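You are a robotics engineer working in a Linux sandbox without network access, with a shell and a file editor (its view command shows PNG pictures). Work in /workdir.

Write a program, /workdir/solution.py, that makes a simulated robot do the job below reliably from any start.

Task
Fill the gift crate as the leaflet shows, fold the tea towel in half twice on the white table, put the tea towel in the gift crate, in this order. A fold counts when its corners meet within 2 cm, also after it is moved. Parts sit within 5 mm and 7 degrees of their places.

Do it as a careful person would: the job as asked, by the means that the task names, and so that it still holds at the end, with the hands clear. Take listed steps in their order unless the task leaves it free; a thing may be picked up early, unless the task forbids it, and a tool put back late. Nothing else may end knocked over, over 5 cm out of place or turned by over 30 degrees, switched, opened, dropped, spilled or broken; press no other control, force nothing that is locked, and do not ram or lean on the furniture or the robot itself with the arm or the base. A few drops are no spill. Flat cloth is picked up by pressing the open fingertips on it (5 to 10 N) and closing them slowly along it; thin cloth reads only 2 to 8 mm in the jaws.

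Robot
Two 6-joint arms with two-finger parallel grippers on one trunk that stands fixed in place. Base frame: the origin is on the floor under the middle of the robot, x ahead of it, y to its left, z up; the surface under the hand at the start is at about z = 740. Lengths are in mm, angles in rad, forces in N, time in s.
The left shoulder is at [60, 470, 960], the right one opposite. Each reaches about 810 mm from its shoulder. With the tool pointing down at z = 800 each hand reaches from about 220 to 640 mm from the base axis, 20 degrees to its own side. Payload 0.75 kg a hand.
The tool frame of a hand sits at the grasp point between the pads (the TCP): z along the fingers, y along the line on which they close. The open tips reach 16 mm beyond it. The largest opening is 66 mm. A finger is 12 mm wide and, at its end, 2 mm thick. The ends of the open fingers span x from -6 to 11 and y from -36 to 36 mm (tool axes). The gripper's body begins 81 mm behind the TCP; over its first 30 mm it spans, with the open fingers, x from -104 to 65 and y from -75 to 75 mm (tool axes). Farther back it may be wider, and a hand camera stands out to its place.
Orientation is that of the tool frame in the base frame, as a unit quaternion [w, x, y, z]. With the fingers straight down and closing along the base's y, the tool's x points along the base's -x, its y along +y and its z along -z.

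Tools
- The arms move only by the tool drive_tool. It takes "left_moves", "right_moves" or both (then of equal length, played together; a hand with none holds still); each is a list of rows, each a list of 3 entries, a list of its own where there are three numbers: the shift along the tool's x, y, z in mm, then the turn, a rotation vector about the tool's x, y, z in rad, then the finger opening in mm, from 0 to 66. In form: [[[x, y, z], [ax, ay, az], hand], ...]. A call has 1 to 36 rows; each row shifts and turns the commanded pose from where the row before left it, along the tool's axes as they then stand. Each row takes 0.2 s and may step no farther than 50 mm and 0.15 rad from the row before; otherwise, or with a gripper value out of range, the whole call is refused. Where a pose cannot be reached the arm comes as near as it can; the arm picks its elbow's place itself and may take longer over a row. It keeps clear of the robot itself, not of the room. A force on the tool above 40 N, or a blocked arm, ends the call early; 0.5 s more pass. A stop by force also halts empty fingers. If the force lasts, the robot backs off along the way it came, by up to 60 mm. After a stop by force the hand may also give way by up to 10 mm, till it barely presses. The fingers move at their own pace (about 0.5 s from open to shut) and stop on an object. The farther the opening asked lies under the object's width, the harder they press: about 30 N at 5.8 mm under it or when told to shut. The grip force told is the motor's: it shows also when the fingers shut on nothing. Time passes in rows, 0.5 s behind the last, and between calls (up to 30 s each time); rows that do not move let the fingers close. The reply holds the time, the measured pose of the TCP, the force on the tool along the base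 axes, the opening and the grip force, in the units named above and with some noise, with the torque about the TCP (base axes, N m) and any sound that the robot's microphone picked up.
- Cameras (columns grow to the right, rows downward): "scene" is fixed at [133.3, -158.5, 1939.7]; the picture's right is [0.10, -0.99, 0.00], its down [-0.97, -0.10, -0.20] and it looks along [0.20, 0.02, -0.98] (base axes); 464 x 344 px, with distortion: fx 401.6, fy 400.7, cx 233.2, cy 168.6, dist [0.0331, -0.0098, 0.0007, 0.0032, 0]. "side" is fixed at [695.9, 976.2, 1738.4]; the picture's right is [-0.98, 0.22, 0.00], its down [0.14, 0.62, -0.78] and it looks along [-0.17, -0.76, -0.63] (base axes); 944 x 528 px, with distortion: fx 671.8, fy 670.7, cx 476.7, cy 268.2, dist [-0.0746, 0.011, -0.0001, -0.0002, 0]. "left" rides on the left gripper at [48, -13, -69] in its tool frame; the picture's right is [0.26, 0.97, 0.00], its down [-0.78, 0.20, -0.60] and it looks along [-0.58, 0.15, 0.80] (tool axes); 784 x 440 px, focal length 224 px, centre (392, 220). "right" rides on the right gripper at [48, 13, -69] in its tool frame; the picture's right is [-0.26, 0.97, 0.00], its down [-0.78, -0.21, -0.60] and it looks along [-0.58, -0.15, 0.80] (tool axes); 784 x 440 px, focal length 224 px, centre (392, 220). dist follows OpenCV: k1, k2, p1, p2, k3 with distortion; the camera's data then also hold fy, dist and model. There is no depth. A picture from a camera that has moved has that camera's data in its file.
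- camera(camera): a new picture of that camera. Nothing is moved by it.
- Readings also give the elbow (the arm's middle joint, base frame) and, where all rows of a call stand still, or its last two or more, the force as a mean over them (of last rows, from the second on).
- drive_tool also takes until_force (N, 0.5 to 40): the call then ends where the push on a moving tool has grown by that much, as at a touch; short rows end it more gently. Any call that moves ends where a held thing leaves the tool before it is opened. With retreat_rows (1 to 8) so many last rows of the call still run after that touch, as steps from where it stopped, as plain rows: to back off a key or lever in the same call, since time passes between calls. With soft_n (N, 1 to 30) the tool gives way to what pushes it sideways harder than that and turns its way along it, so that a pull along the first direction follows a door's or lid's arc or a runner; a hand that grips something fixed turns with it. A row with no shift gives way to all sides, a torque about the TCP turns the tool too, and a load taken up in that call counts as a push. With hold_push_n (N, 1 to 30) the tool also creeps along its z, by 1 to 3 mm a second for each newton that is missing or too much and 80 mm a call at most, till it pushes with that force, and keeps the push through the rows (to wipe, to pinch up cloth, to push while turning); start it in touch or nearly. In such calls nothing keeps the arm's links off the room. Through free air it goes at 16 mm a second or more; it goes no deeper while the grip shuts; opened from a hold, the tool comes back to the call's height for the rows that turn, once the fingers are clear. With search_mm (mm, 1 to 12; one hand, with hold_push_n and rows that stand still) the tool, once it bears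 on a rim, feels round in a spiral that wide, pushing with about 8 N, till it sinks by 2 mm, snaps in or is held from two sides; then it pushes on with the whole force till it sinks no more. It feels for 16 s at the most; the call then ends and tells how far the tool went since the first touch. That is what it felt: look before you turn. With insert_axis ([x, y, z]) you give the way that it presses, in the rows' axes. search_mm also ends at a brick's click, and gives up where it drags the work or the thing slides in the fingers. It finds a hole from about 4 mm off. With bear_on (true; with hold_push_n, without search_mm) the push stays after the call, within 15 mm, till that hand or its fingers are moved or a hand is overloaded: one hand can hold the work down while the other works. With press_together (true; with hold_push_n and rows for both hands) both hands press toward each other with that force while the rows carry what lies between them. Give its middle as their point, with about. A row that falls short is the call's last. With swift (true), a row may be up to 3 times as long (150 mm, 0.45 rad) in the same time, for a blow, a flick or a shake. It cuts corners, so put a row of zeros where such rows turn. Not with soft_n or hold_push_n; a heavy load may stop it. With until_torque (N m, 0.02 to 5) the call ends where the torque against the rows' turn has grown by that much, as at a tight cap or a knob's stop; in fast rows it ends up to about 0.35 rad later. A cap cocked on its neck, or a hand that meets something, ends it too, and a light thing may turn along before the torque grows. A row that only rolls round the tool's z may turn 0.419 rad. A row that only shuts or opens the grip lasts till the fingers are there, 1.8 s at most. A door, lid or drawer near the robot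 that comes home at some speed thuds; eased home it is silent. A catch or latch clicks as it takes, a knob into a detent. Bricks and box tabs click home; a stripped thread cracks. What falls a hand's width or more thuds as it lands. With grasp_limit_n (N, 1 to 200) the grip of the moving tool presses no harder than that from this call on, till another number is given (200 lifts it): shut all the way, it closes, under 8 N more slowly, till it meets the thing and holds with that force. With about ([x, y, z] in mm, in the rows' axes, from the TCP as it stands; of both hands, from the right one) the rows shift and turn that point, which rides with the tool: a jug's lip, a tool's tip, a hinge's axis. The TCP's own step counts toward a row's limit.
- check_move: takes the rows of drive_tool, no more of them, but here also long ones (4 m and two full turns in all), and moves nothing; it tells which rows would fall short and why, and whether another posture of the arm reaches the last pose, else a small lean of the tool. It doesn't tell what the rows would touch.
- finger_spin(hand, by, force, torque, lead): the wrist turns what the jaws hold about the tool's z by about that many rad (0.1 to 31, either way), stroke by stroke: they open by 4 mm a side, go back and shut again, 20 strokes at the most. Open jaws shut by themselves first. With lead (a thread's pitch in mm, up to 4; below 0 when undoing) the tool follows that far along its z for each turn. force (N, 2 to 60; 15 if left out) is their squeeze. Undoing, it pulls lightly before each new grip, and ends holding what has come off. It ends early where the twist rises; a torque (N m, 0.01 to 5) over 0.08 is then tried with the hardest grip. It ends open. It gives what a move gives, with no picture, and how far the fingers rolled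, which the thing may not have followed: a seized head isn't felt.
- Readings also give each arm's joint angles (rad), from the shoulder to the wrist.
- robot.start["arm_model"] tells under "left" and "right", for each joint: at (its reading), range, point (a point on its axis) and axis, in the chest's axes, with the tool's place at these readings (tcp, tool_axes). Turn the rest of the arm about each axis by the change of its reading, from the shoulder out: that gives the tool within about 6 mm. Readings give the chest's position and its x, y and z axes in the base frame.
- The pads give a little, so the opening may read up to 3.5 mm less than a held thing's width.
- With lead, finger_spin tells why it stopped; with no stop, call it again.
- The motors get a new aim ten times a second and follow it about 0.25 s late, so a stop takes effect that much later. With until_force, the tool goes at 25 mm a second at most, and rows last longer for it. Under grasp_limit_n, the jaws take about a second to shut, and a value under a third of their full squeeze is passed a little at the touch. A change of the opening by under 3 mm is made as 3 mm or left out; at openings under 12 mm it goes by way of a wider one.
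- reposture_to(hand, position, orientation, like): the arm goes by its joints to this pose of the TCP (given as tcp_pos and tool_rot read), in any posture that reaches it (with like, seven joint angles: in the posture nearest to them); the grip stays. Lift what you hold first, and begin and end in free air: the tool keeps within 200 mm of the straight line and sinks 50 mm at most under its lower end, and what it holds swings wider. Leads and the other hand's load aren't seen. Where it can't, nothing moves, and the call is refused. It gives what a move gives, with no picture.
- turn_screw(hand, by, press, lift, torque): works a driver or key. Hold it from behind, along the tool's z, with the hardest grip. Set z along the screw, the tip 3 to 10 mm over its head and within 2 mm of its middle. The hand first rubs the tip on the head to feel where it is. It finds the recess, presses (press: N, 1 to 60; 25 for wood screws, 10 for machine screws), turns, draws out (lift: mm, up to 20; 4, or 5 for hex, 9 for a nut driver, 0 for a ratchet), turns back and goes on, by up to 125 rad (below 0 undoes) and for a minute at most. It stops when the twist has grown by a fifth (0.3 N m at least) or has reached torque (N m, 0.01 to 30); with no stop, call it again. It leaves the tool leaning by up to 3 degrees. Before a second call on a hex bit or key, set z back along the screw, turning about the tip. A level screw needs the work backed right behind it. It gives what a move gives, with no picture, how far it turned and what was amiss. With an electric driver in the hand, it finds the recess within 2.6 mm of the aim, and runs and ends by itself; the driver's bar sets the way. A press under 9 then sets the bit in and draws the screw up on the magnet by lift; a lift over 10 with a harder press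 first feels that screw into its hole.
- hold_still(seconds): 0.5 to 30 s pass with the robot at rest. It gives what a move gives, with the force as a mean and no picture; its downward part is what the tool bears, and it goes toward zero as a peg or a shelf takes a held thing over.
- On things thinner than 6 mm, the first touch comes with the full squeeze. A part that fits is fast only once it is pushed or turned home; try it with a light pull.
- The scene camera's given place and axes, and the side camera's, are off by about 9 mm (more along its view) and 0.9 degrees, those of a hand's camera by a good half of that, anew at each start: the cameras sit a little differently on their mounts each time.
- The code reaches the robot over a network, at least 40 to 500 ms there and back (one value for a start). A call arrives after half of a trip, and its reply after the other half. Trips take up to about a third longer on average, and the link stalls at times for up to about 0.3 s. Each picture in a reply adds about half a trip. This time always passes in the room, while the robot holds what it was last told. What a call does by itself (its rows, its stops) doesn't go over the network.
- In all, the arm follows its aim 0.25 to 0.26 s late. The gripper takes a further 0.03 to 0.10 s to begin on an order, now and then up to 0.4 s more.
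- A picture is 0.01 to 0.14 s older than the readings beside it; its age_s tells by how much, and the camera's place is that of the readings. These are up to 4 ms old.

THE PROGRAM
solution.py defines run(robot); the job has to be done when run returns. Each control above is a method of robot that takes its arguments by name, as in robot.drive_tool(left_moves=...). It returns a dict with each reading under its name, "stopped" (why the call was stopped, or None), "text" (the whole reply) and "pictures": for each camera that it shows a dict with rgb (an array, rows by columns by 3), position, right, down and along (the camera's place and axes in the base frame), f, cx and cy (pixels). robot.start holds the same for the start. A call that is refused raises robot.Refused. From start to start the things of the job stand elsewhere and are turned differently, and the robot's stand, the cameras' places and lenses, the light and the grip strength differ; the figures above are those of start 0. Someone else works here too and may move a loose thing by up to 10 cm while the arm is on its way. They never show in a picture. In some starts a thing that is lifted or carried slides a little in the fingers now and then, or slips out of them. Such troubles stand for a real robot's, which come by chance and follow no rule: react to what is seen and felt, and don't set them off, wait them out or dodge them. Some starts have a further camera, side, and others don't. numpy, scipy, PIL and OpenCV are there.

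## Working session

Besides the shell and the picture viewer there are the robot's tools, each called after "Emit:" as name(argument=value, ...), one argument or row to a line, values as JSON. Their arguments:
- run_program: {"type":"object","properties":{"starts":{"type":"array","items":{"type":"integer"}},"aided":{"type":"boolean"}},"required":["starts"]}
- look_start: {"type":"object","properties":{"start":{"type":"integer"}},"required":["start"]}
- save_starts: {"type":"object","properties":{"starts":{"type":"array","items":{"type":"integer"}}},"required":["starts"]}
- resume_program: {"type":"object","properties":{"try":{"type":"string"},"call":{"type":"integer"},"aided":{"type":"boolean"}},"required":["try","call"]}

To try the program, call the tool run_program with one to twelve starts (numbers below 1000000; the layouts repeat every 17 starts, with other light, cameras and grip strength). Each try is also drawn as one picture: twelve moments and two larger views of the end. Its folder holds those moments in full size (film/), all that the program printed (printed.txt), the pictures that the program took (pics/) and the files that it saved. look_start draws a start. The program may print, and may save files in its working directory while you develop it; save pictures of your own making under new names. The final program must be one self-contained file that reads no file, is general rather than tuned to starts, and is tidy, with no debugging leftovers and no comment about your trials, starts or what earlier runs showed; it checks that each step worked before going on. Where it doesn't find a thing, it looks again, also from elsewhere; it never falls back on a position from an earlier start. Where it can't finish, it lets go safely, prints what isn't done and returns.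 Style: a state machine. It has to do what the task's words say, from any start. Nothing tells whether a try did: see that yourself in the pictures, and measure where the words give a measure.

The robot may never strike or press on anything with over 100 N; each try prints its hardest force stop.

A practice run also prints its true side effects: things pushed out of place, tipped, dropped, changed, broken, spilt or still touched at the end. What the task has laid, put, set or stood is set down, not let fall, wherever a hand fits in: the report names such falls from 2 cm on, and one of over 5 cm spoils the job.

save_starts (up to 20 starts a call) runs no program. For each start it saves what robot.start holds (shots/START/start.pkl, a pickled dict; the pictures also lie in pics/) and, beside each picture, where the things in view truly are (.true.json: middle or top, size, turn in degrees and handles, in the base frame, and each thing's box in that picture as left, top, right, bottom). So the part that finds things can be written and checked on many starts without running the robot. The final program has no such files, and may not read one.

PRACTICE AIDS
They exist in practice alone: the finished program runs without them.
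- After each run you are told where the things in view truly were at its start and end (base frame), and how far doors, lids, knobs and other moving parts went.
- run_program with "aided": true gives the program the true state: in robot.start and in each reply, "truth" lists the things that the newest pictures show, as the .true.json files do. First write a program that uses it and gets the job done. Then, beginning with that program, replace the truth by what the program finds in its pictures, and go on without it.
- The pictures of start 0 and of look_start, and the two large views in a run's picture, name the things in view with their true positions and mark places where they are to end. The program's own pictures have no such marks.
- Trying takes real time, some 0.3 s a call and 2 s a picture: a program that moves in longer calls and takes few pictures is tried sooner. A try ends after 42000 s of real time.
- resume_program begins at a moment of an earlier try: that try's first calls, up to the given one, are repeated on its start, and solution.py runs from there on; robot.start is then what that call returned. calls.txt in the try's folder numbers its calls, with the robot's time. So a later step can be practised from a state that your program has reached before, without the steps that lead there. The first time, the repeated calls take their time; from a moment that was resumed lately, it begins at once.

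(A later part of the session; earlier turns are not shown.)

Emit:
run_program(
  starts=[20,22,23,24,26,29,31,34],
  aided=true,
)

```text
start 20: the program ran to its end; ended at 19 s after 23 calls; force stops 0; side effects: none; picture: runs/005_start20/film.png
truly, at the start (base frame, mm): gift crate middle [482.0, -356.0, 760.0], turned -179.0 degrees; crate divider middle [405.0, 380.0, 767.0], turned -158.0 degrees; rhubarb sauce jar middle [506.0, -117.0, 768.0], turned 51.0 degrees; chia jam jar middle [358.0, -37.0, 768.0], turned -5.0 degrees; maple syrup jar middle [689.0, -253.0, 768.0], turned -65.0 degrees; chutney jar middle [554.0, 69.0, 768.0], turned 144.0 degrees; jam spoon middle [693.0, 426.0, 804.0], turned -64.0 degrees; syrup dipper middle [717.0, 376.0, 800.0], turned -64.0 degrees; tea towel middle [418.0, 170.0, 759.0], its own corners [[531.0, 177.0, 741.0], [452.0, 222.0, 741.0], [290.0, 106.0, 741.0], [380.0, 194.0, 776.0]], 19% lying open; white table top [580.0, 50.0, 740.0], turned 90.0 degrees; gift crate top [482.0, -325.0, 746.0], turned 1.0 degrees; slotted block middle [405.0, 380.0, 749.0], turned -68.0 degrees
truly, at the end (base frame, mm): gift crate middle [482.0, -356.0, 760.0], turned -179.0 degrees; crate divider middle [405.0, 380.0, 767.0], turned -158.0 degrees; rhubarb sauce jar middle [506.0, -117.0, 768.0], turned 51.0 degrees; chia jam jar middle [358.0, -37.0, 768.0], turned -5.0 degrees; maple syrup jar middle [689.0, -253.0, 768.0], turned -65.0 degrees; chutney jar middle [554.0, 69.0, 768.0], turned 144.0 degrees; jam spoon middle [693.0, 426.0, 804.0], turned -64.0 degrees; syrup dipper middle [717.0, 376.0, 800.0], turned -64.0 degrees; tea towel middle [418.0, 170.0, 759.0], its own corners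 [[531.0, 177.0, 741.0], [452.0, 222.0, 741.0], [290.0, 106.0, 741.0], [380.0, 194.0, 776.0]], 19% lying open; gift crate top [482.0, -325.0, 746.0], turned 1.0 degrees; spoon holder middle [705.0, 401.0, 760.0], turned -64.0 degrees; gift crate leaflet middle [768.0, 121.0, 873.0], turned -90.0 degrees; slotted block middle [405.0, 380.0, 749.0], turned -68.0 degrees; door lever middle [922.0, 661.0, 1021.0], turned to -0.0 degrees (shut 0.0, open 40.0)
truly, parts that move: door lever turns from 0 (shut) to 40 (open) degrees: -0 at the start, -0 to -0 on the way, -0 at the end
began 14:04:02
ended 14:04:44 real 42 cpu 2 sim 18.5

start 22: the program crashed; ended at 1 s after 1 calls; force stops 0; side effects: none; picture: runs/005_start22/film.png
truly, at the start (base frame, mm): gift crate middle [410.0, -189.0, 760.0], turned -174.0 degrees; crate divider middle [413.0, 340.0, 767.0], turned 161.0 degrees; rhubarb sauce jar middle [644.0, -204.0, 768.0], turned -77.0 degrees; chia jam jar middle [721.0, -287.0, 768.0], turned 22.0 degrees; maple syrup jar middle [610.0, -401.0, 768.0], turned -83.0 degrees; chutney jar middle [584.0, 21.0, 768.0], turned -155.0 degrees; jam spoon middle [602.0, 280.0, 804.0], turned -116.0 degrees; syrup dipper middle [578.0, 229.0, 800.0], turned -116.0 degrees; tea towel middle [422.0, 99.0, 762.0], its own corners [[524.0, 104.0, 741.0], [450.0, 150.0, 741.0], [302.0, 38.0, 741.0], [391.0, 141.0, 779.0]], 17% lying open; white table top [530.0, 0.0, 740.0], turned 90.0 degrees; gift crate top [407.0, -159.0, 746.0], turned 6.0 degrees; slotted block middle [413.0, 340.0, 749.0], turned -109.0 degrees; spoon holder middle [590.0, 254.0, 760.0], turned -116.0 degrees; gift crate leaflet middle [739.0, 75.0, 873.0], turned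 -90.0 degrees
truly, at the end (base frame, mm): gift crate middle [410.0, -189.0, 760.0], turned -174.0 degrees; crate divider middle [413.0, 340.0, 767.0], turned 161.0 degrees; rhubarb sauce jar middle [644.0, -204.0, 768.0], turned -77.0 degrees; chia jam jar middle [721.0, -287.0, 768.0], turned 22.0 degrees; maple syrup jar middle [610.0, -401.0, 768.0], turned -83.0 degrees; chutney jar middle [584.0, 21.0, 768.0], turned -155.0 degrees; jam spoon middle [602.0, 280.0, 804.0], turned -116.0 degrees; syrup dipper middle [578.0, 229.0, 800.0], turned -116.0 degrees; tea towel middle [422.0, 99.0, 762.0], its own corners [[524.0, 104.0, 741.0], [450.0, 150.0, 741.0], [302.0, 38.0, 741.0], [391.0, 141.0, 779.0]], 17% lying open; white table top [530.0, 0.0, 740.0], turned 90.0 degrees; gift crate top [407.0, -159.0, 746.0], turned 6.0 degrees; slotted block middle [413.0, 340.0, 749.0], turned -109.0 degrees; spoon holder middle [590.0, 254.0, 760.0], turned -116.0 degrees; gift crate leaflet middle [739.0, 75.0, 873.0], turned -90.0 degrees
began 14:04:28
ended 14:04:28 real 0 cpu 1 sim 0.0
Traceback (most recent call last):
  File "solution.py", line 803, in run
    try: _run2(robot)
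         ~~~~~^^^^^^^
  File "solution.py", line 788, in run
    try: _run(LOG)
         ~~~~^^^^^
  File "solution.py", line 750, in run
    rig.run(*[Path(a).swing(pose((270, a.outward * 720, 1000), downward(-a.outward * 0.3))) for a in rig.arms])
    ~~~~~~~^^^^^^^^^^^^^^^^^^^^^^^^^^^^^^^^^^^^^^^^^^^^^^^^^^^^^^^^^^^^^^^^^^^^^^^^^^^^^^^^^^^^^^^^^^^^^^^^^^^^
  File "solution.py", line 632, in run
    reply = self.robot.drive_tool(**moves, **options, **({"swift": True} if swift else {}))
  File "solution.py", line 782, in call
    r = getattr(s._r, name)(**kw); s.n += 1; s._put(name, kw, r); return r
Refused: 66.1 is not a number from 0 to 66

start 23: the program ran to its end; ended at 16 s after 23 calls; force stops 0; side effects: none; picture: runs/005_start23/film.png
truly, at the start (base frame, mm): gift crate middle [618.0, -385.0, 760.0], turned -56.0 degrees; crate divider middle [406.0, 348.0, 767.0], turned 161.0 degrees; rhubarb sauce jar middle [390.0, -142.0, 768.0], turned -9.0 degrees; chia jam jar middle [606.0, 75.0, 768.0], turned -43.0 degrees; maple syrup jar middle [626.0, -142.0, 768.0], turned -131.0 degrees; chutney jar middle [513.0, -124.0, 768.0], turned 68.0 degrees; jam spoon middle [646.0, 442.0, 804.0], turned -105.0 degrees; syrup dipper middle [632.0, 388.0, 800.0], turned -105.0 degrees; tea towel middle [456.0, 157.0, 759.0], its own corners [[571.0, 124.0, 741.0], [517.0, 190.0, 741.0], [313.0, 144.0, 741.0], [440.0, 207.0, 782.0]], 19% lying open; white table top [580.0, 50.0, 740.0], turned 90.0 degrees; gift crate top [593.0, -402.0, 746.0], turned 124.0 degrees
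truly, at the end (base frame, mm): gift crate middle [618.0, -385.0, 760.0], turned -56.0 degrees; crate divider middle [406.0, 348.0, 767.0], turned 161.0 degrees; rhubarb sauce jar middle [390.0, -142.0, 768.0], turned -9.0 degrees; chia jam jar middle [606.0, 75.0, 768.0], turned -43.0 degrees; maple syrup jar middle [626.0, -142.0, 768.0], turned -131.0 degrees; chutney jar middle [513.0, -124.0, 768.0], turned 68.0 degrees; jam spoon middle [646.0, 442.0, 804.0], turned -105.0 degrees; syrup dipper middle [632.0, 388.0, 800.0], turned -105.0 degrees; tea towel middle [456.0, 157.0, 759.0], its own corners [[571.0, 124.0, 741.0], [517.0, 190.0, 741.0], [313.0, 144.0, 741.0], [440.0, 207.0, 782.0]], 19% lying open; white table top [580.0, 50.0, 740.0], turned 90.0 degrees; gift crate top [593.0, -402.0, 746.0], turned 124.0 degrees; spoon holder middle [639.0, 415.0, 760.0], turned -105.0 degrees; slotted block middle [406.0, 348.0, 749.0], turned -109.0 degrees; gift crate leaflet middle [786.0, 121.0, 873.0], turned -90.0 degrees
truly, parts that move: door lever turns from 0 (shut) to 40 (open) degrees: -0 at the start, -0 to -0 on the way, -0 at the end
began 14:04:03
ended 14:04:42 real 39 cpu 2 sim 15.6

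start 24: the program crashed; ended at 1 s after 1 calls; force stops 0; side effects: none; picture: runs/005_start24/film.png
truly, at the start (base frame, mm): gift crate middle [444.0, -220.0, 760.0], turned -6.0 degrees; crate divider middle [461.0, 216.0, 767.0], turned -171.0 degrees; rhubarb sauce jar middle [719.0, -279.0, 768.0], turned 163.0 degrees; chia jam jar middle [432.0, -439.0, 768.0], turned 117.0 degrees; maple syrup jar middle [667.0, -420.0, 768.0], turned 120.0 degrees; chutney jar middle [631.0, -338.0, 768.0], turned -93.0 degrees; jam spoon middle [619.0, 353.0, 804.0], turned -76.0 degrees; syrup dipper middle [633.0, 298.0, 800.0], turned -76.0 degrees; tea towel middle [434.0, 32.0, 760.0], its own corners [[557.0, 34.0, 741.0], [475.0, 75.0, 741.0], [309.0, -28.0, 741.0], [418.0, 63.0, 786.0]], 19% lying open; white table top [580.0, -50.0, 740.0], turned 90.0 degrees; gift crate top [440.0, -250.0, 746.0], turned 174.0 degrees; slotted block middle [461.0, 216.0, 749.0], turned -81.0 degrees
truly, at the end (base frame, mm): gift crate middle [444.0, -220.0, 760.0], turned -6.0 degrees; crate divider middle [461.0, 216.0, 767.0], turned -171.0 degrees; rhubarb sauce jar middle [719.0, -279.0, 768.0], turned 163.0 degrees; chia jam jar middle [432.0, -439.0, 768.0], turned 117.0 degrees; maple syrup jar middle [667.0, -420.0, 768.0], turned 120.0 degrees; chutney jar middle [631.0, -338.0, 768.0], turned -93.0 degrees; jam spoon middle [619.0, 353.0, 804.0], turned -76.0 degrees; syrup dipper middle [633.0, 298.0, 800.0], turned -76.0 degrees; tea towel middle [434.0, 32.0, 760.0], its own corners [[557.0, 34.0, 741.0], [475.0, 75.0, 741.0], [309.0, -28.0, 741.0], [418.0, 63.0, 786.0]], 19% lying open; white table top [580.0, -50.0, 740.0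], turned 90.0 degrees; gift crate top [440.0, -250.0, 746.0], turned 174.0 degrees; slotted block middle [461.0, 216.0, 749.0], turned -81.0 degrees
began 14:04:02
ended 14:04:02 real 1 cpu 1 sim 0.0
Traceback (most recent call last):
  File "solution.py", line 803, in run
    try: _run2(robot)
         ~~~~~^^^^^^^
  File "solution.py", line 788, in run
    try: _run(LOG)
         ~~~~^^^^^
  File "solution.py", line 750, in run
    rig.run(*[Path(a).swing(pose((270, a.outward * 720, 1000), downward(-a.outward * 0.3))) for a in rig.arms])
    ~~~~~~~^^^^^^^^^^^^^^^^^^^^^^^^^^^^^^^^^^^^^^^^^^^^^^^^^^^^^^^^^^^^^^^^^^^^^^^^^^^^^^^^^^^^^^^^^^^^^^^^^^^^
  File "solution.py", line 632, in run
    reply = self.robot.drive_tool(**moves, **options, **({"swift": True} if swift else {}))
  File "solution.py", line 782, in call
    r = getattr(s._r, name)(**kw); s.n += 1; s._put(name, kw, r); return r
Refused: 66.1 is not a number from 0 to 66

start 26: the program ran to its end; ended at 18 s after 23 calls; force stops 0; side effects: none; picture: runs/005_start26/film.png
truly, at the start (base frame, mm): gift crate middle [429.0, -356.0, 760.0], turned 98.0 degrees; crate divider middle [433.0, 318.0, 767.0], turned 156.0 degrees; rhubarb sauce jar middle [498.0, -66.0, 768.0], turned 117.0 degrees; chia jam jar middle [475.0, 9.0, 768.0], turned 92.0 degrees; maple syrup jar middle [684.0, -236.0, 768.0], turned -93.0 degrees; chutney jar middle [348.0, -92.0, 768.0], turned 125.0 degrees; jam spoon middle [580.0, 388.0, 804.0], turned -90.0 degrees; syrup dipper middle [580.0, 332.0, 800.0], turned -90.0 degrees; tea towel middle [370.0, 48.0, 760.0], its own corners [[502.0, 65.0, 741.0], [396.0, 92.0, 741.0], [247.0, -15.0, 741.0], [314.0, 88.0, 755.0]], 20% lying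 open; white table top [530.0, 0.0, 740.0], turned 90.0 degrees; gift crate top [459.0, -352.0, 746.0], turned -82.0 degrees; slotted block middle [433.0, 318.0, 749.0], turned -114.0 degrees; gift crate leaflet middle [724.0, 133.0, 873.0], turned -92.0 degrees
truly, at the end (base frame, mm): gift crate middle [429.0, -356.0, 760.0], turned 98.0 degrees; crate divider middle [433.0, 318.0, 767.0], turned 156.0 degrees; rhubarb sauce jar middle [498.0, -66.0, 768.0], turned 117.0 degrees; chia jam jar middle [475.0, 9.0, 768.0], turned 92.0 degrees; maple syrup jar middle [684.0, -236.0, 768.0], turned -93.0 degrees; chutney jar middle [348.0, -92.0, 768.0], turned 125.0 degrees; jam spoon middle [580.0, 388.0, 804.0], turned -90.0 degrees; syrup dipper middle [580.0, 332.0, 800.0], turned -90.0 degrees; tea towel middle [370.0, 48.0, 760.0], its own corners [[502.0, 65.0, 741.0], [396.0, 92.0, 741.0], [247.0, -15.0, 741.0], [314.0, 88.0, 755.0]], 20% lying open; white table top [530.0, 0.0, 740.0], turned 90.0 degrees; gift crate top [459.0, -352.0, 746.0], turned -82.0 degrees; spoon holder middle [580.0, 360.0, 760.0], turned -90.0 degrees; slotted block middle [433.0, 318.0, 749.0], turned -114.0 degrees; gift crate leaflet middle [724.0, 133.0, 873.0], turned -92.0 degrees
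truly, parts that move: door lever turns from 0 (shut) to 40 (open) degrees: -0 at the start, -0 to -0 on the way, -0 at the end
began 14:04:01
ended 14:04:43 real 42 cpu 2 sim 17.8

start 29: the program crashed; ended at 0 s after 1 calls; force stops 0; side effects: none; picture: runs/005_start29/film.png
truly, at the start (base frame, mm): gift crate middle [420.0, -261.0, 760.0], turned 86.0 degrees; crate divider middle [370.0, 301.0, 767.0], turned 155.0 degrees; rhubarb sauce jar middle [669.0, -303.0, 768.0], turned -103.0 degrees; chia jam jar middle [493.0, -14.0, 768.0], turned 96.0 degrees; maple syrup jar middle [608.0, -375.0, 768.0], turned -175.0 degrees; chutney jar middle [667.0, -202.0, 768.0], turned -43.0 degrees; jam spoon middle [547.0, 313.0, 804.0], turned -110.0 degrees; syrup dipper middle [528.0, 260.0, 800.0], turned -110.0 degrees; tea towel middle [434.0, 88.0, 760.0], its own corners [[555.0, 75.0, 741.0], [473.0, 128.0, 741.0], [287.0, 64.0, 741.0], [419.0, 140.0, 773.0]], 19% lying open; white table top [530.0, 0.0, 740.0], turned 90.0 degrees; gift crate top [450.0, -263.0, 746.0], turned -94.0 degrees; slotted block middle [370.0, 301.0, 749.0], turned -115.0 degrees; spoon holder middle [538.0, 286.0, 760.0], turned -110.0 degrees; gift crate leaflet middle [707.0, 86.0, 873.0], turned -92.0 degrees
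truly, at the end (base frame, mm): gift crate middle [420.0, -261.0, 760.0], turned 86.0 degrees; crate divider middle [370.0, 301.0, 767.0], turned 155.0 degrees; rhubarb sauce jar middle [669.0, -303.0, 768.0], turned -103.0 degrees; chia jam jar middle [493.0, -14.0, 768.0], turned 96.0 degrees; maple syrup jar middle [608.0, -375.0, 768.0], turned -175.0 degrees; chutney jar middle [667.0, -202.0, 768.0], turned -43.0 degrees; jam spoon middle [547.0, 313.0, 804.0], turned -110.0 degrees; syrup dipper middle [528.0, 260.0, 800.0], turned -110.0 degrees; tea towel middle [434.0, 88.0, 760.0], its own corners [[555.0, 75.0, 741.0], [473.0, 128.0, 741.0], [287.0, 64.0, 741.0], [419.0, 140.0, 773.0]], 19% lying open; white table top [530.0, 0.0, 740.0], turned 90.0 degrees; gift crate top [450.0, -263.0, 746.0], turned -94.0 degrees; slotted block middle [370.0, 301.0, 749.0], turned -115.0 degrees; spoon holder middle [538.0, 286.0, 760.0], turned -110.0 degrees; gift crate leaflet middle [707.0, 86.0, 873.0], turned -92.0 degrees
began 14:04:02
ended 14:04:03 real 1 cpu 1 sim 0.0
Traceback (most recent call last):
  File "solution.py", line 803, in run
    try: _run2(robot)
         ~~~~~^^^^^^^
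  File "solution.py", line 788, in run
    try: _run(LOG)
         ~~~~^^^^^
  File "solution.py", line 750, in run
    rig.run(*[Path(a).swing(pose((270, a.outward * 720, 1000), downward(-a.outward * 0.3))) for a in rig.arms])
    ~~~~~~~^^^^^^^^^^^^^^^^^^^^^^^^^^^^^^^^^^^^^^^^^^^^^^^^^^^^^^^^^^^^^^^^^^^^^^^^^^^^^^^^^^^^^^^^^^^^^^^^^^^^
  File "solution.py", line 632, in run
    reply = self.robot.drive_tool(**moves, **options, **({"swift": True} if swift else {}))
  File "solution.py", line 782, in call
    r = getattr(s._r, name)(**kw); s.n += 1; s._put(name, kw, r); return r
Refused: 66.1 is not a number from 0 to 66

start 31: the program ran to its end; ended at 28 s after 23 calls; force stops 0; side effects: none; picture: runs/005_start31/film.png
truly, at the start (base frame, mm): gift crate middle [438.0, -345.0, 760.0], turned -91.0 degrees; crate divider middle [473.0, 301.0, 767.0], turned -146.0 degrees; rhubarb sauce jar middle [656.0, -224.0, 768.0], turned -133.0 degrees; chia jam jar middle [421.0, -142.0, 768.0], turned -42.0 degrees; maple syrup jar middle [650.0, -388.0, 768.0], turned 104.0 degrees; chutney jar middle [541.0, -85.0, 768.0], turned -63.0 degrees; jam spoon middle [626.0, 259.0, 804.0], turned -87.0 degrees; syrup dipper middle [629.0, 203.0, 800.0], turned -87.0 degrees; tea towel middle [447.0, 62.0, 762.0], its own corners [[550.0, 89.0, 741.0], [457.0, 101.0, 741.0], [351.0, -19.0, 741.0], [388.0, 101.0, 753.0]], 18% lying open; white table top [580.0, -50.0, 740.0], turned 90.0 degrees; gift crate top [408.0, -344.0, 746.0], turned 89.0 degrees; slotted block middle [473.0, 301.0, 749.0], turned -56.0 degrees; spoon holder middle [627.0, 231.0, 760.0], turned -87.0 degrees
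truly, at the end (base frame, mm): gift crate middle [438.0, -345.0, 760.0], turned -91.0 degrees; crate divider middle [473.0, 301.0, 767.0], turned -146.0 degrees; rhubarb sauce jar middle [656.0, -224.0, 768.0], turned -133.0 degrees; chia jam jar middle [421.0, -142.0, 768.0], turned -42.0 degrees; maple syrup jar middle [650.0, -388.0, 768.0], turned 104.0 degrees; chutney jar middle [541.0, -85.0, 768.0], turned -63.0 degrees; jam spoon middle [626.0, 259.0, 804.0], turned -87.0 degrees; syrup dipper middle [629.0, 203.0, 800.0], turned -87.0 degrees; tea towel middle [447.0, 62.0, 762.0], its own corners [[550.0, 89.0, 741.0], [457.0, 101.0, 741.0], [351.0, -19.0, 741.0], [388.0, 101.0, 753.0]], 18% lying open; white table top [580.0, -50.0, 740.0], turned 90.0 degrees; gift crate top [408.0, -344.0, 746.0], turned 89.0 degrees; spoon holder middle [627.0, 231.0, 760.0], turned -87.0 degrees; slotted block middle [473.0, 301.0, 749.0], turned -56.0 degrees; gift crate leaflet middle [786.0, 64.0, 873.0], turned -93.0 degrees
began 14:04:27
ended 14:05:23 real 56 cpu 2 sim 26.4

start 34: the program ran to its end; ended at 17 s after 23 calls; force stops 0; side effects: none; picture: runs/005_start34/film.png
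truly, at the start (base frame, mm): gift crate middle [435.0, -477.0, 760.0], turned 89.0 degrees; crate divider middle [405.0, 265.0, 767.0], turned -156.0 degrees; rhubarb sauce jar middle [480.0, -222.0, 768.0], turned 139.0 degrees; chia jam jar middle [489.0, -75.0, 768.0], turned 174.0 degrees; maple syrup jar middle [676.0, -356.0, 768.0], turned -68.0 degrees; chutney jar middle [568.0, -186.0, 768.0], turned 53.0 degrees; jam spoon middle [516.0, 164.0, 804.0], turned -68.0 degrees; syrup dipper middle [537.0, 112.0, 800.0], turned -68.0 degrees; tea towel middle [377.0, 31.0, 761.0], its own corners [[489.0, 39.0, 741.0], [388.0, 41.0, 741.0], [265.0, -34.0, 741.0], [336.0, 56.0, 791.0]], 18% lying open; white table top [530.0, -100.0, 740.0], turned 90.0 degrees; gift crate top [465.0, -477.0, 746.0], turned -91.0 degrees; slotted block middle [405.0, 265.0, 749.0], turned -66.0 degrees
truly, at the end (base frame, mm): gift crate middle [435.0, -477.0, 760.0], turned 89.0 degrees; crate divider middle [405.0, 265.0, 767.0], turned -156.0 degrees; rhubarb sauce jar middle [480.0, -222.0, 768.0], turned 139.0 degrees; chia jam jar middle [489.0, -75.0, 768.0], turned 174.0 degrees; maple syrup jar middle [676.0, -356.0, 768.0], turned -68.0 degrees; chutney jar middle [568.0, -186.0, 768.0], turned 53.0 degrees; jam spoon middle [516.0, 164.0, 804.0], turned -68.0 degrees; syrup dipper middle [537.0, 112.0, 800.0], turned -68.0 degrees; tea towel middle [377.0, 31.0, 761.0], its own corners [[489.0, 39.0, 741.0], [388.0, 41.0, 741.0], [265.0, -34.0, 741.0], [336.0, 56.0, 791.0]], 18% lying open; white table top [530.0, -100.0, 740.0], turned 90.0 degrees; gift crate top [465.0, -477.0, 746.0], turned -91.0 degrees; spoon holder middle [527.0, 138.0, 760.0],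 turned -68.0 degrees; slotted block middle [405.0, 265.0, 749.0], turned -66.0 degrees; gift crate leaflet middle [739.0, -25.0, 873.0], turned -90.0 degrees
began 14:04:03
ended 14:04:44 real 41 cpu 2 sim 16.5
```

```bash
cd /workdir && ls && cat build.sh && wc -l src/*.py exp/*.py && cat src/a_geom.py src/b_view.py
```

```text
build.sh
exp
lib0.py
pics
runs
shots
show.py
solution.py
src
start0
tmp
#!/bin/bash
# build.sh            -> final solution ; build.sh exp/a.py exp/b.py -> dev build with logger
cd /workdir
if [ $# -eq 0 ]; then cat src/*.py > solution.py; else cat src/*.py "$@" exp/logger.py > solution.py; fi
python3 -c "import solution"
   92 src/a_geom.py
  204 src/b_view.py
  172 src/c_arm.py
  185 src/d_rig.py
   71 src/e_models.py
   22 exp/aid.py
   84 exp/core0.py
   35 exp/crate0.py
   46 exp/e1.py
   23 exp/e2.py
   16 exp/e3.py
   42 exp/logger.py
   11 exp/v1.py
   17 exp/v2.py
 1020 total
import math

import cv2
import numpy as np
from scipy import ndimage
from scipy.optimize import least_squares
from scipy.spatial.transform import Rotation

cv2.setNumThreads(1)

# --------------------------------------------------------------------------
# Geometry. Poses are 4x4 matrices, lengths mm, angles rad.
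# --------------------------------------------------------------------------

DEG = math.pi / 180
EX, EY, UP = np.eye(3)
TOOL_DOWN = np.diag([-1.0, 1.0, -1.0])


def vec(*v):
    return np.array(v, float)


def norm(v):
    return float(np.linalg.norm(v))


def unit(v):
    v = np.asarray(v, float)
    return v / (np.linalg.norm(v, axis=-1, keepdims=True) + 1e-12)


def wrap(angle, period=2 * math.pi):
    return (angle + period / 2) % period - period / 2


def heading(v):
    return math.atan2(v[1], v[0])


def toward(angle):
    return vec(math.cos(angle), math.sin(angle), 0)


def at_height(p, z):
    return vec(p[0], p[1], z)


def rot(v):
    return cv2.Rodrigues(np.asarray(v, float))[0]


def rotvec(R):
    return Rotation.from_matrix(R).as_rotvec()


def pose(p=(0, 0, 0), R=np.eye(3)):
    T = np.eye(4)
    T[:3, :3], T[:3, 3] = R, p
    return T


def twist(x):
    return pose(x[:3], rot(x[3:6]))


def inv(T):
    return pose(-T[:3, :3].T @ T[:3, 3], T[:3, :3].T)


def apply(T, points):
    return np.asarray(points, float) @ T[:3, :3].T + T[:3, 3]


def shifted(T, d):
    return pose(T[:3, 3] + d, T[:3, :3])


def nudged(T, x):
    """T shifted by x[:3] and turned about its own origin by x[3:], both in base axes."""
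    return pose(T[:3, 3] + x[:3], rot(x[3:6]) @ T[:3, :3])


def gap(A, B):
    """The nudge that takes A to B."""
    return np.r_[B[:3, 3] - A[:3, 3], rotvec(B[:3, :3] @ A[:3, :3].T)]


def downward(yaw, lean=0.0, lean_to=None):
    """Tool axes: fingers down, camera looking toward yaw, tips leaning toward lean_to."""
    lean_to = yaw if lean_to is None else lean_to
    return rot(-lean * toward(lean_to + math.pi / 2)) @ rot(yaw * UP) @ TOOL_DOWN


# --------------------------------------------------------------------------
# Pictures, and fitting the edges of a model to them
# --------------------------------------------------------------------------

def camera_pose(picture):
    axes = np.column_stack([picture["right"], picture["down"], picture["along"]])
    return pose(picture["position"], Rotation.from_matrix(axes).as_matrix())


def sample(image, pixels, outside=0):
    """Bilinear lookup of an image at an array of pixel places."""
    flat = np.clip(np.nan_to_num(pixels), -1e4, 1e4).astype(np.float32).reshape(-1, 2)
    padded = np.pad(flat, ((0, 512 - len(flat) % 512), (0, 0))).reshape(-1, 512, 2)
    values = cv2.remap(image, padded, None, cv2.INTER_LINEAR, borderValue=(outside,) * 4)
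    values = values.reshape((-1,) + image.shape[2:])[:len(flat)]
    return values.reshape(np.shape(pixels)[:-1] + image.shape[2:])


class View:
    """A picture with its camera. `hidden` marks what the robot itself covers."""

    def __init__(self, picture, T=None):
        self.rgb = np.asarray(picture["rgb"], np.float32)
        self.T = camera_pose(picture) if T is None else T
        self.focal = vec(picture["f"], picture.get("fy", picture["f"]))
        self.centre = vec(picture["cx"], picture["cy"]) - 0.5
        self.dist = np.asarray(picture.get("dist", np.zeros(5)), float)
        self.hidden = np.zeros(self.rgb.shape[:2], np.uint8)

    @property
    def eye(self):
        return self.T[:3, 3]

    def project(self, points):
        c = (np.asarray(points, float) - self.eye) @ self.T[:3, :3]
        u = np.clip(c[..., :2] / np.maximum(c[..., 2:], 1e-3), -30, 30)
        if self.dist.any():
            k1, k2, p1, p2, k3 = self.dist
            x, y = u[..., :1], u[..., 1:]
            r = np.minimum(x * x + y * y, 1.5)
            skew = np.concatenate([2 * p1 * x * y + p2 * (r + 2 * x * x),
                                   p1 * (r + 2 * y * y) + 2 * p2 * x * y], -1)
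            u = u * (1 + r * (k1 + r * (k2 + r * k3))) + skew
        return u * self.focal + self.centre

    def rays(self, pixels):
        u = (np.asarray(pixels, float) - self.centre) / self.focal
        if self.dist.any():
            u = cv2.undistortPoints(u.reshape(-1, 1, 2), np.eye(3), self.dist).reshape(u.shape)
        return unit(np.concatenate([u, np.ones_like(u[..., :1])], -1) @ self.T[:3, :3].T)

    def on_plane(self, pixels, point, normal=UP):
        d = self.rays(pixels)
        return self.eye + d * (((point - self.eye) @ normal) / (d @ normal))[..., None]

    def on_level(self, pixels, z):
        return self.on_plane(pixels, z * UP)

    def shows(self, points):
        return sample(self.hidden, self.project(points), outside=255) == 0

    def hide(self, points, margin=2):
        """Mark the convex hull of some points as covered."""
        hull = cv2.convexHull(np.round(self.project(points)).astype(np.int32))
        cv2.fillConvexPoly(self.hidden, hull, 255)
        cv2.polylines(self.hidden, [hull], True, 255, 2 * margin + 1)


def box_corners(lo, hi):
    return np.array([[x, y, z] for x in (lo[0], hi[0]) for y in (lo[1], hi[1]) for z in (lo[2], hi[2])], float)


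def behind_boxes(eye, points, boxes):
    """Which points are covered, seen from the eye, by axis-parallel boxes (low, high corner)."""
    boxes = np.asarray(boxes, float)
    d = (eye - points)[:, None] + 1e-9
    t0 = (boxes[:, 0] + 0.15 - points[:, None]) / d
    t1 = (boxes[:, 1] - 0.15 - points[:, None]) / d
    enter, leave = np.minimum(t0, t1).max(-1), np.maximum(t0, t1).min(-1)
    return ((enter < leave) & (leave > 0) & (enter < 1)).any(1)


def pieces(a, b, length):
    """The line from a to b cut into short edges, as an array (n, 2, 3)."""
    a, b = np.asarray(a, float), np.asarray(b, float)
    p = np.linspace(a, b, max(1, round(norm(b - a) / length)) + 1)
    return np.stack([p[:-1], p[1:]], 1)


def arc(centre, radius, count, first=0.0, last=2 * math.pi):
    """Short edges along a level circle, anticlockwise."""
    angles = np.linspace(first, last, count + 1)
    radius = radius * (1 + (angles[1] - angles[0]) ** 2 / 11)
    p = np.asarray(centre, float) + radius * np.array([toward(a) for a in angles])
    return np.stack([p[:-1], p[1:]], 1)


# How the colour left of an edge differs from that on its right.
ANY = vec(0, 0, 0)
LIGHTER = vec(0.4, 0.4, 0.2)
DARKER = -LIGHTER
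WARMER = vec(1.2, 0.3, -1.5)


class EdgeFit:
    """Finds the parameters that lay a model's edges onto those in a picture.

    `edges(x)` gives the edges (n, 2, 3) for parameters x, `seen(x)` tells which of them
    the model itself leaves in sight, and `spread` is how far x may lie from zero. The
    result is `x`, its information matrix `info`, and the `share` of the `count` edges in
    sight that lie on an edge of the picture.
    """

    def __init__(self, view, edges, tones, spread, seen=None, contrast=0.03):
        self.view, self.edges, self.seen, self.contrast = view, edges, seen, contrast
        self.spread = np.asarray(spread, float)
        self.x = np.zeros(len(spread))
        self.tones = np.broadcast_to(tones, (len(edges(self.x)), 3))
        self.info = np.zeros((len(spread),) * 2)
        self.share, self.count, self.score = 0.0, 0, 0.0
        self.random = np.random.default_rng(0)
        for scale in (1.0, 0.3):
            if not self.measure(scale):
                return
            self.search(scale)
        for _ in range(2):
            if not self.measure(0.0):
                return
            self.refine()

    def measure(self, scale):
        """Edge strength across each edge in sight, and how the edge moves with x."""
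        view, edges = self.view, self.edges(self.x)
        ends = view.project(edges)
        along = ends[:, 1] - ends[:, 0]
        use = view.shows(edges).all(1) & view.shows(edges.mean(1)) & (np.hypot(*along.T) > 0.7)
        if self.seen is not None:
            use &= self.seen(self.x)
        self.used, self.count = use, int(use.sum())
        if self.count < 5:
            self.share = 0.0
            return False
        ends, along = ends[use], along[use]
        left = unit(along[:, ::-1] * (1, -1))
        moved = [view.project(self.edges(self.x + d)[use]).mean(1) for d in np.diag(self.spread * 1e-3)]
        self.slope = ((np.array(moved) - ends.mean(1)) * left).sum(-1).T / 1e-3
        self.reach = int(np.clip(3 * scale * np.linalg.norm(self.slope, axis=1).max(), 0, 70)) + 7
        spots = ends[:, :1] + np.linspace(0.1, 0.9, 7)[:, None] * along[:, None]
        offsets = np.arange(-self.reach, self.reach + 0.1, 0.5)
        spots = spots[:, :, None] + offsets[:, None] * left[:, None, None]
        colours = sample(view.rgb, spots).mean(1)
        covered = ndimage.maximum_filter1d(sample(view.hidden, spots, outside=255).max(1), 7) > 0
        level = ndimage.uniform_filter1d(colours.mean(-1), 41, mode="nearest") + 20
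        change = 2 * ndimage.gaussian_filter1d(colours, 1.5, axis=1, order=1) / level[..., None]
        tones = self.tones[use]
        signed = np.einsum("ikc,ic->ik", change, tones)
        either = np.hypot(change @ LIGHTER, change @ WARMER)
        self.strength = np.where(tones.any(1)[:, None], np.maximum(signed, 0), either) * ~covered
        self.covered = covered
        return True

    def search(self, scale):
        """Annealed random search for the best overall match."""
        merit = self.strength ** 2 / (self.strength ** 2 + (2 * self.contrast) ** 2)
        merit = (merit - 0.7 * ndimage.uniform_filter1d(merit, 25, mode="nearest")) * ~self.covered
        here = self.x / self.spread
        stiffness = self.slope.T @ self.slope / self.count
        rows = np.arange(self.count) * merit.shape[1]
        tries = self.random.normal(size=(4000, len(here))) * scale * 1.2
        tries[0] = 0
        for blur in (4.0, 2.5, 1.6, 1.0, 0.6):
            blur = min(blur, self.reach / 8)
            field = ndimage.gaussian_filter1d(ndimage.maximum_filter1d(merit, 2 * int(blur) + 1), 1.5 * blur)
            jitter = np.linalg.cholesky(np.linalg.inv(stiffness / (0.5 * blur) ** 2 + np.eye(len(here)) * 9))
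            for _ in range(2):
                index = np.clip(2 * (tries @ self.slope.T + self.reach) + 0.5, 0, merit.shape[1] - 1)
                score = field.ravel()[index.astype(int) + rows].mean(1) - 0.003 * ((here + tries) ** 2).sum(1)
                best = tries[np.argsort(-score)[:100]]
                offspring = np.repeat(best, 10, 0)
                tries = np.vstack([best, offspring + self.random.normal(size=offspring.shape) @ jitter.T])
        self.x = (here + best[0]) * self.spread

    def refine(self):
        """Robust least squares on the nearest strong edge."""
        s, rows = self.strength, np.arange(self.count)
        offsets = np.arange(s.shape[1]) / 2 - self.reach
        peaks = (s >= np.roll(s, 1, 1)) & (s > np.roll(s, -1, 1))
        k = np.clip((s * peaks * np.exp(-offsets ** 2 / 8)).argmax(1), 1, s.shape[1] - 2)
        before, top, after = s[rows, k - 1], s[rows, k], s[rows, k + 1]
        found = offsets[k] + np.clip(0.25 * (after - before) / (2 * top - before - after + 1e-9), -0.3, 0.3)
        trust = top ** 2 / (top ** 2 + self.contrast ** 2)
        here, step = self.x / self.spread, np.zeros(len(self.x))
        for width in (2.0, 1.2, 0.8, 0.6):
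            weight = trust / (1 + ((found - self.slope @ step) / width) ** 2) ** 2 / 0.5 ** 2
            info = (self.slope.T * weight) @ self.slope
            step = np.linalg.solve(info + np.eye(len(here)), self.slope.T @ (weight * found) - here)
        self.x = (here + step) * self.spread
        self.info = info / np.outer(self.spread, self.spread)
        self.miss = found - self.slope @ step
        self.matched = (abs(self.miss) < 1.0) & (top > 0.6 * self.contrast)
        self.share = float(self.matched.mean())
        self.score = float((trust * np.exp(-self.miss ** 2)).mean())
```

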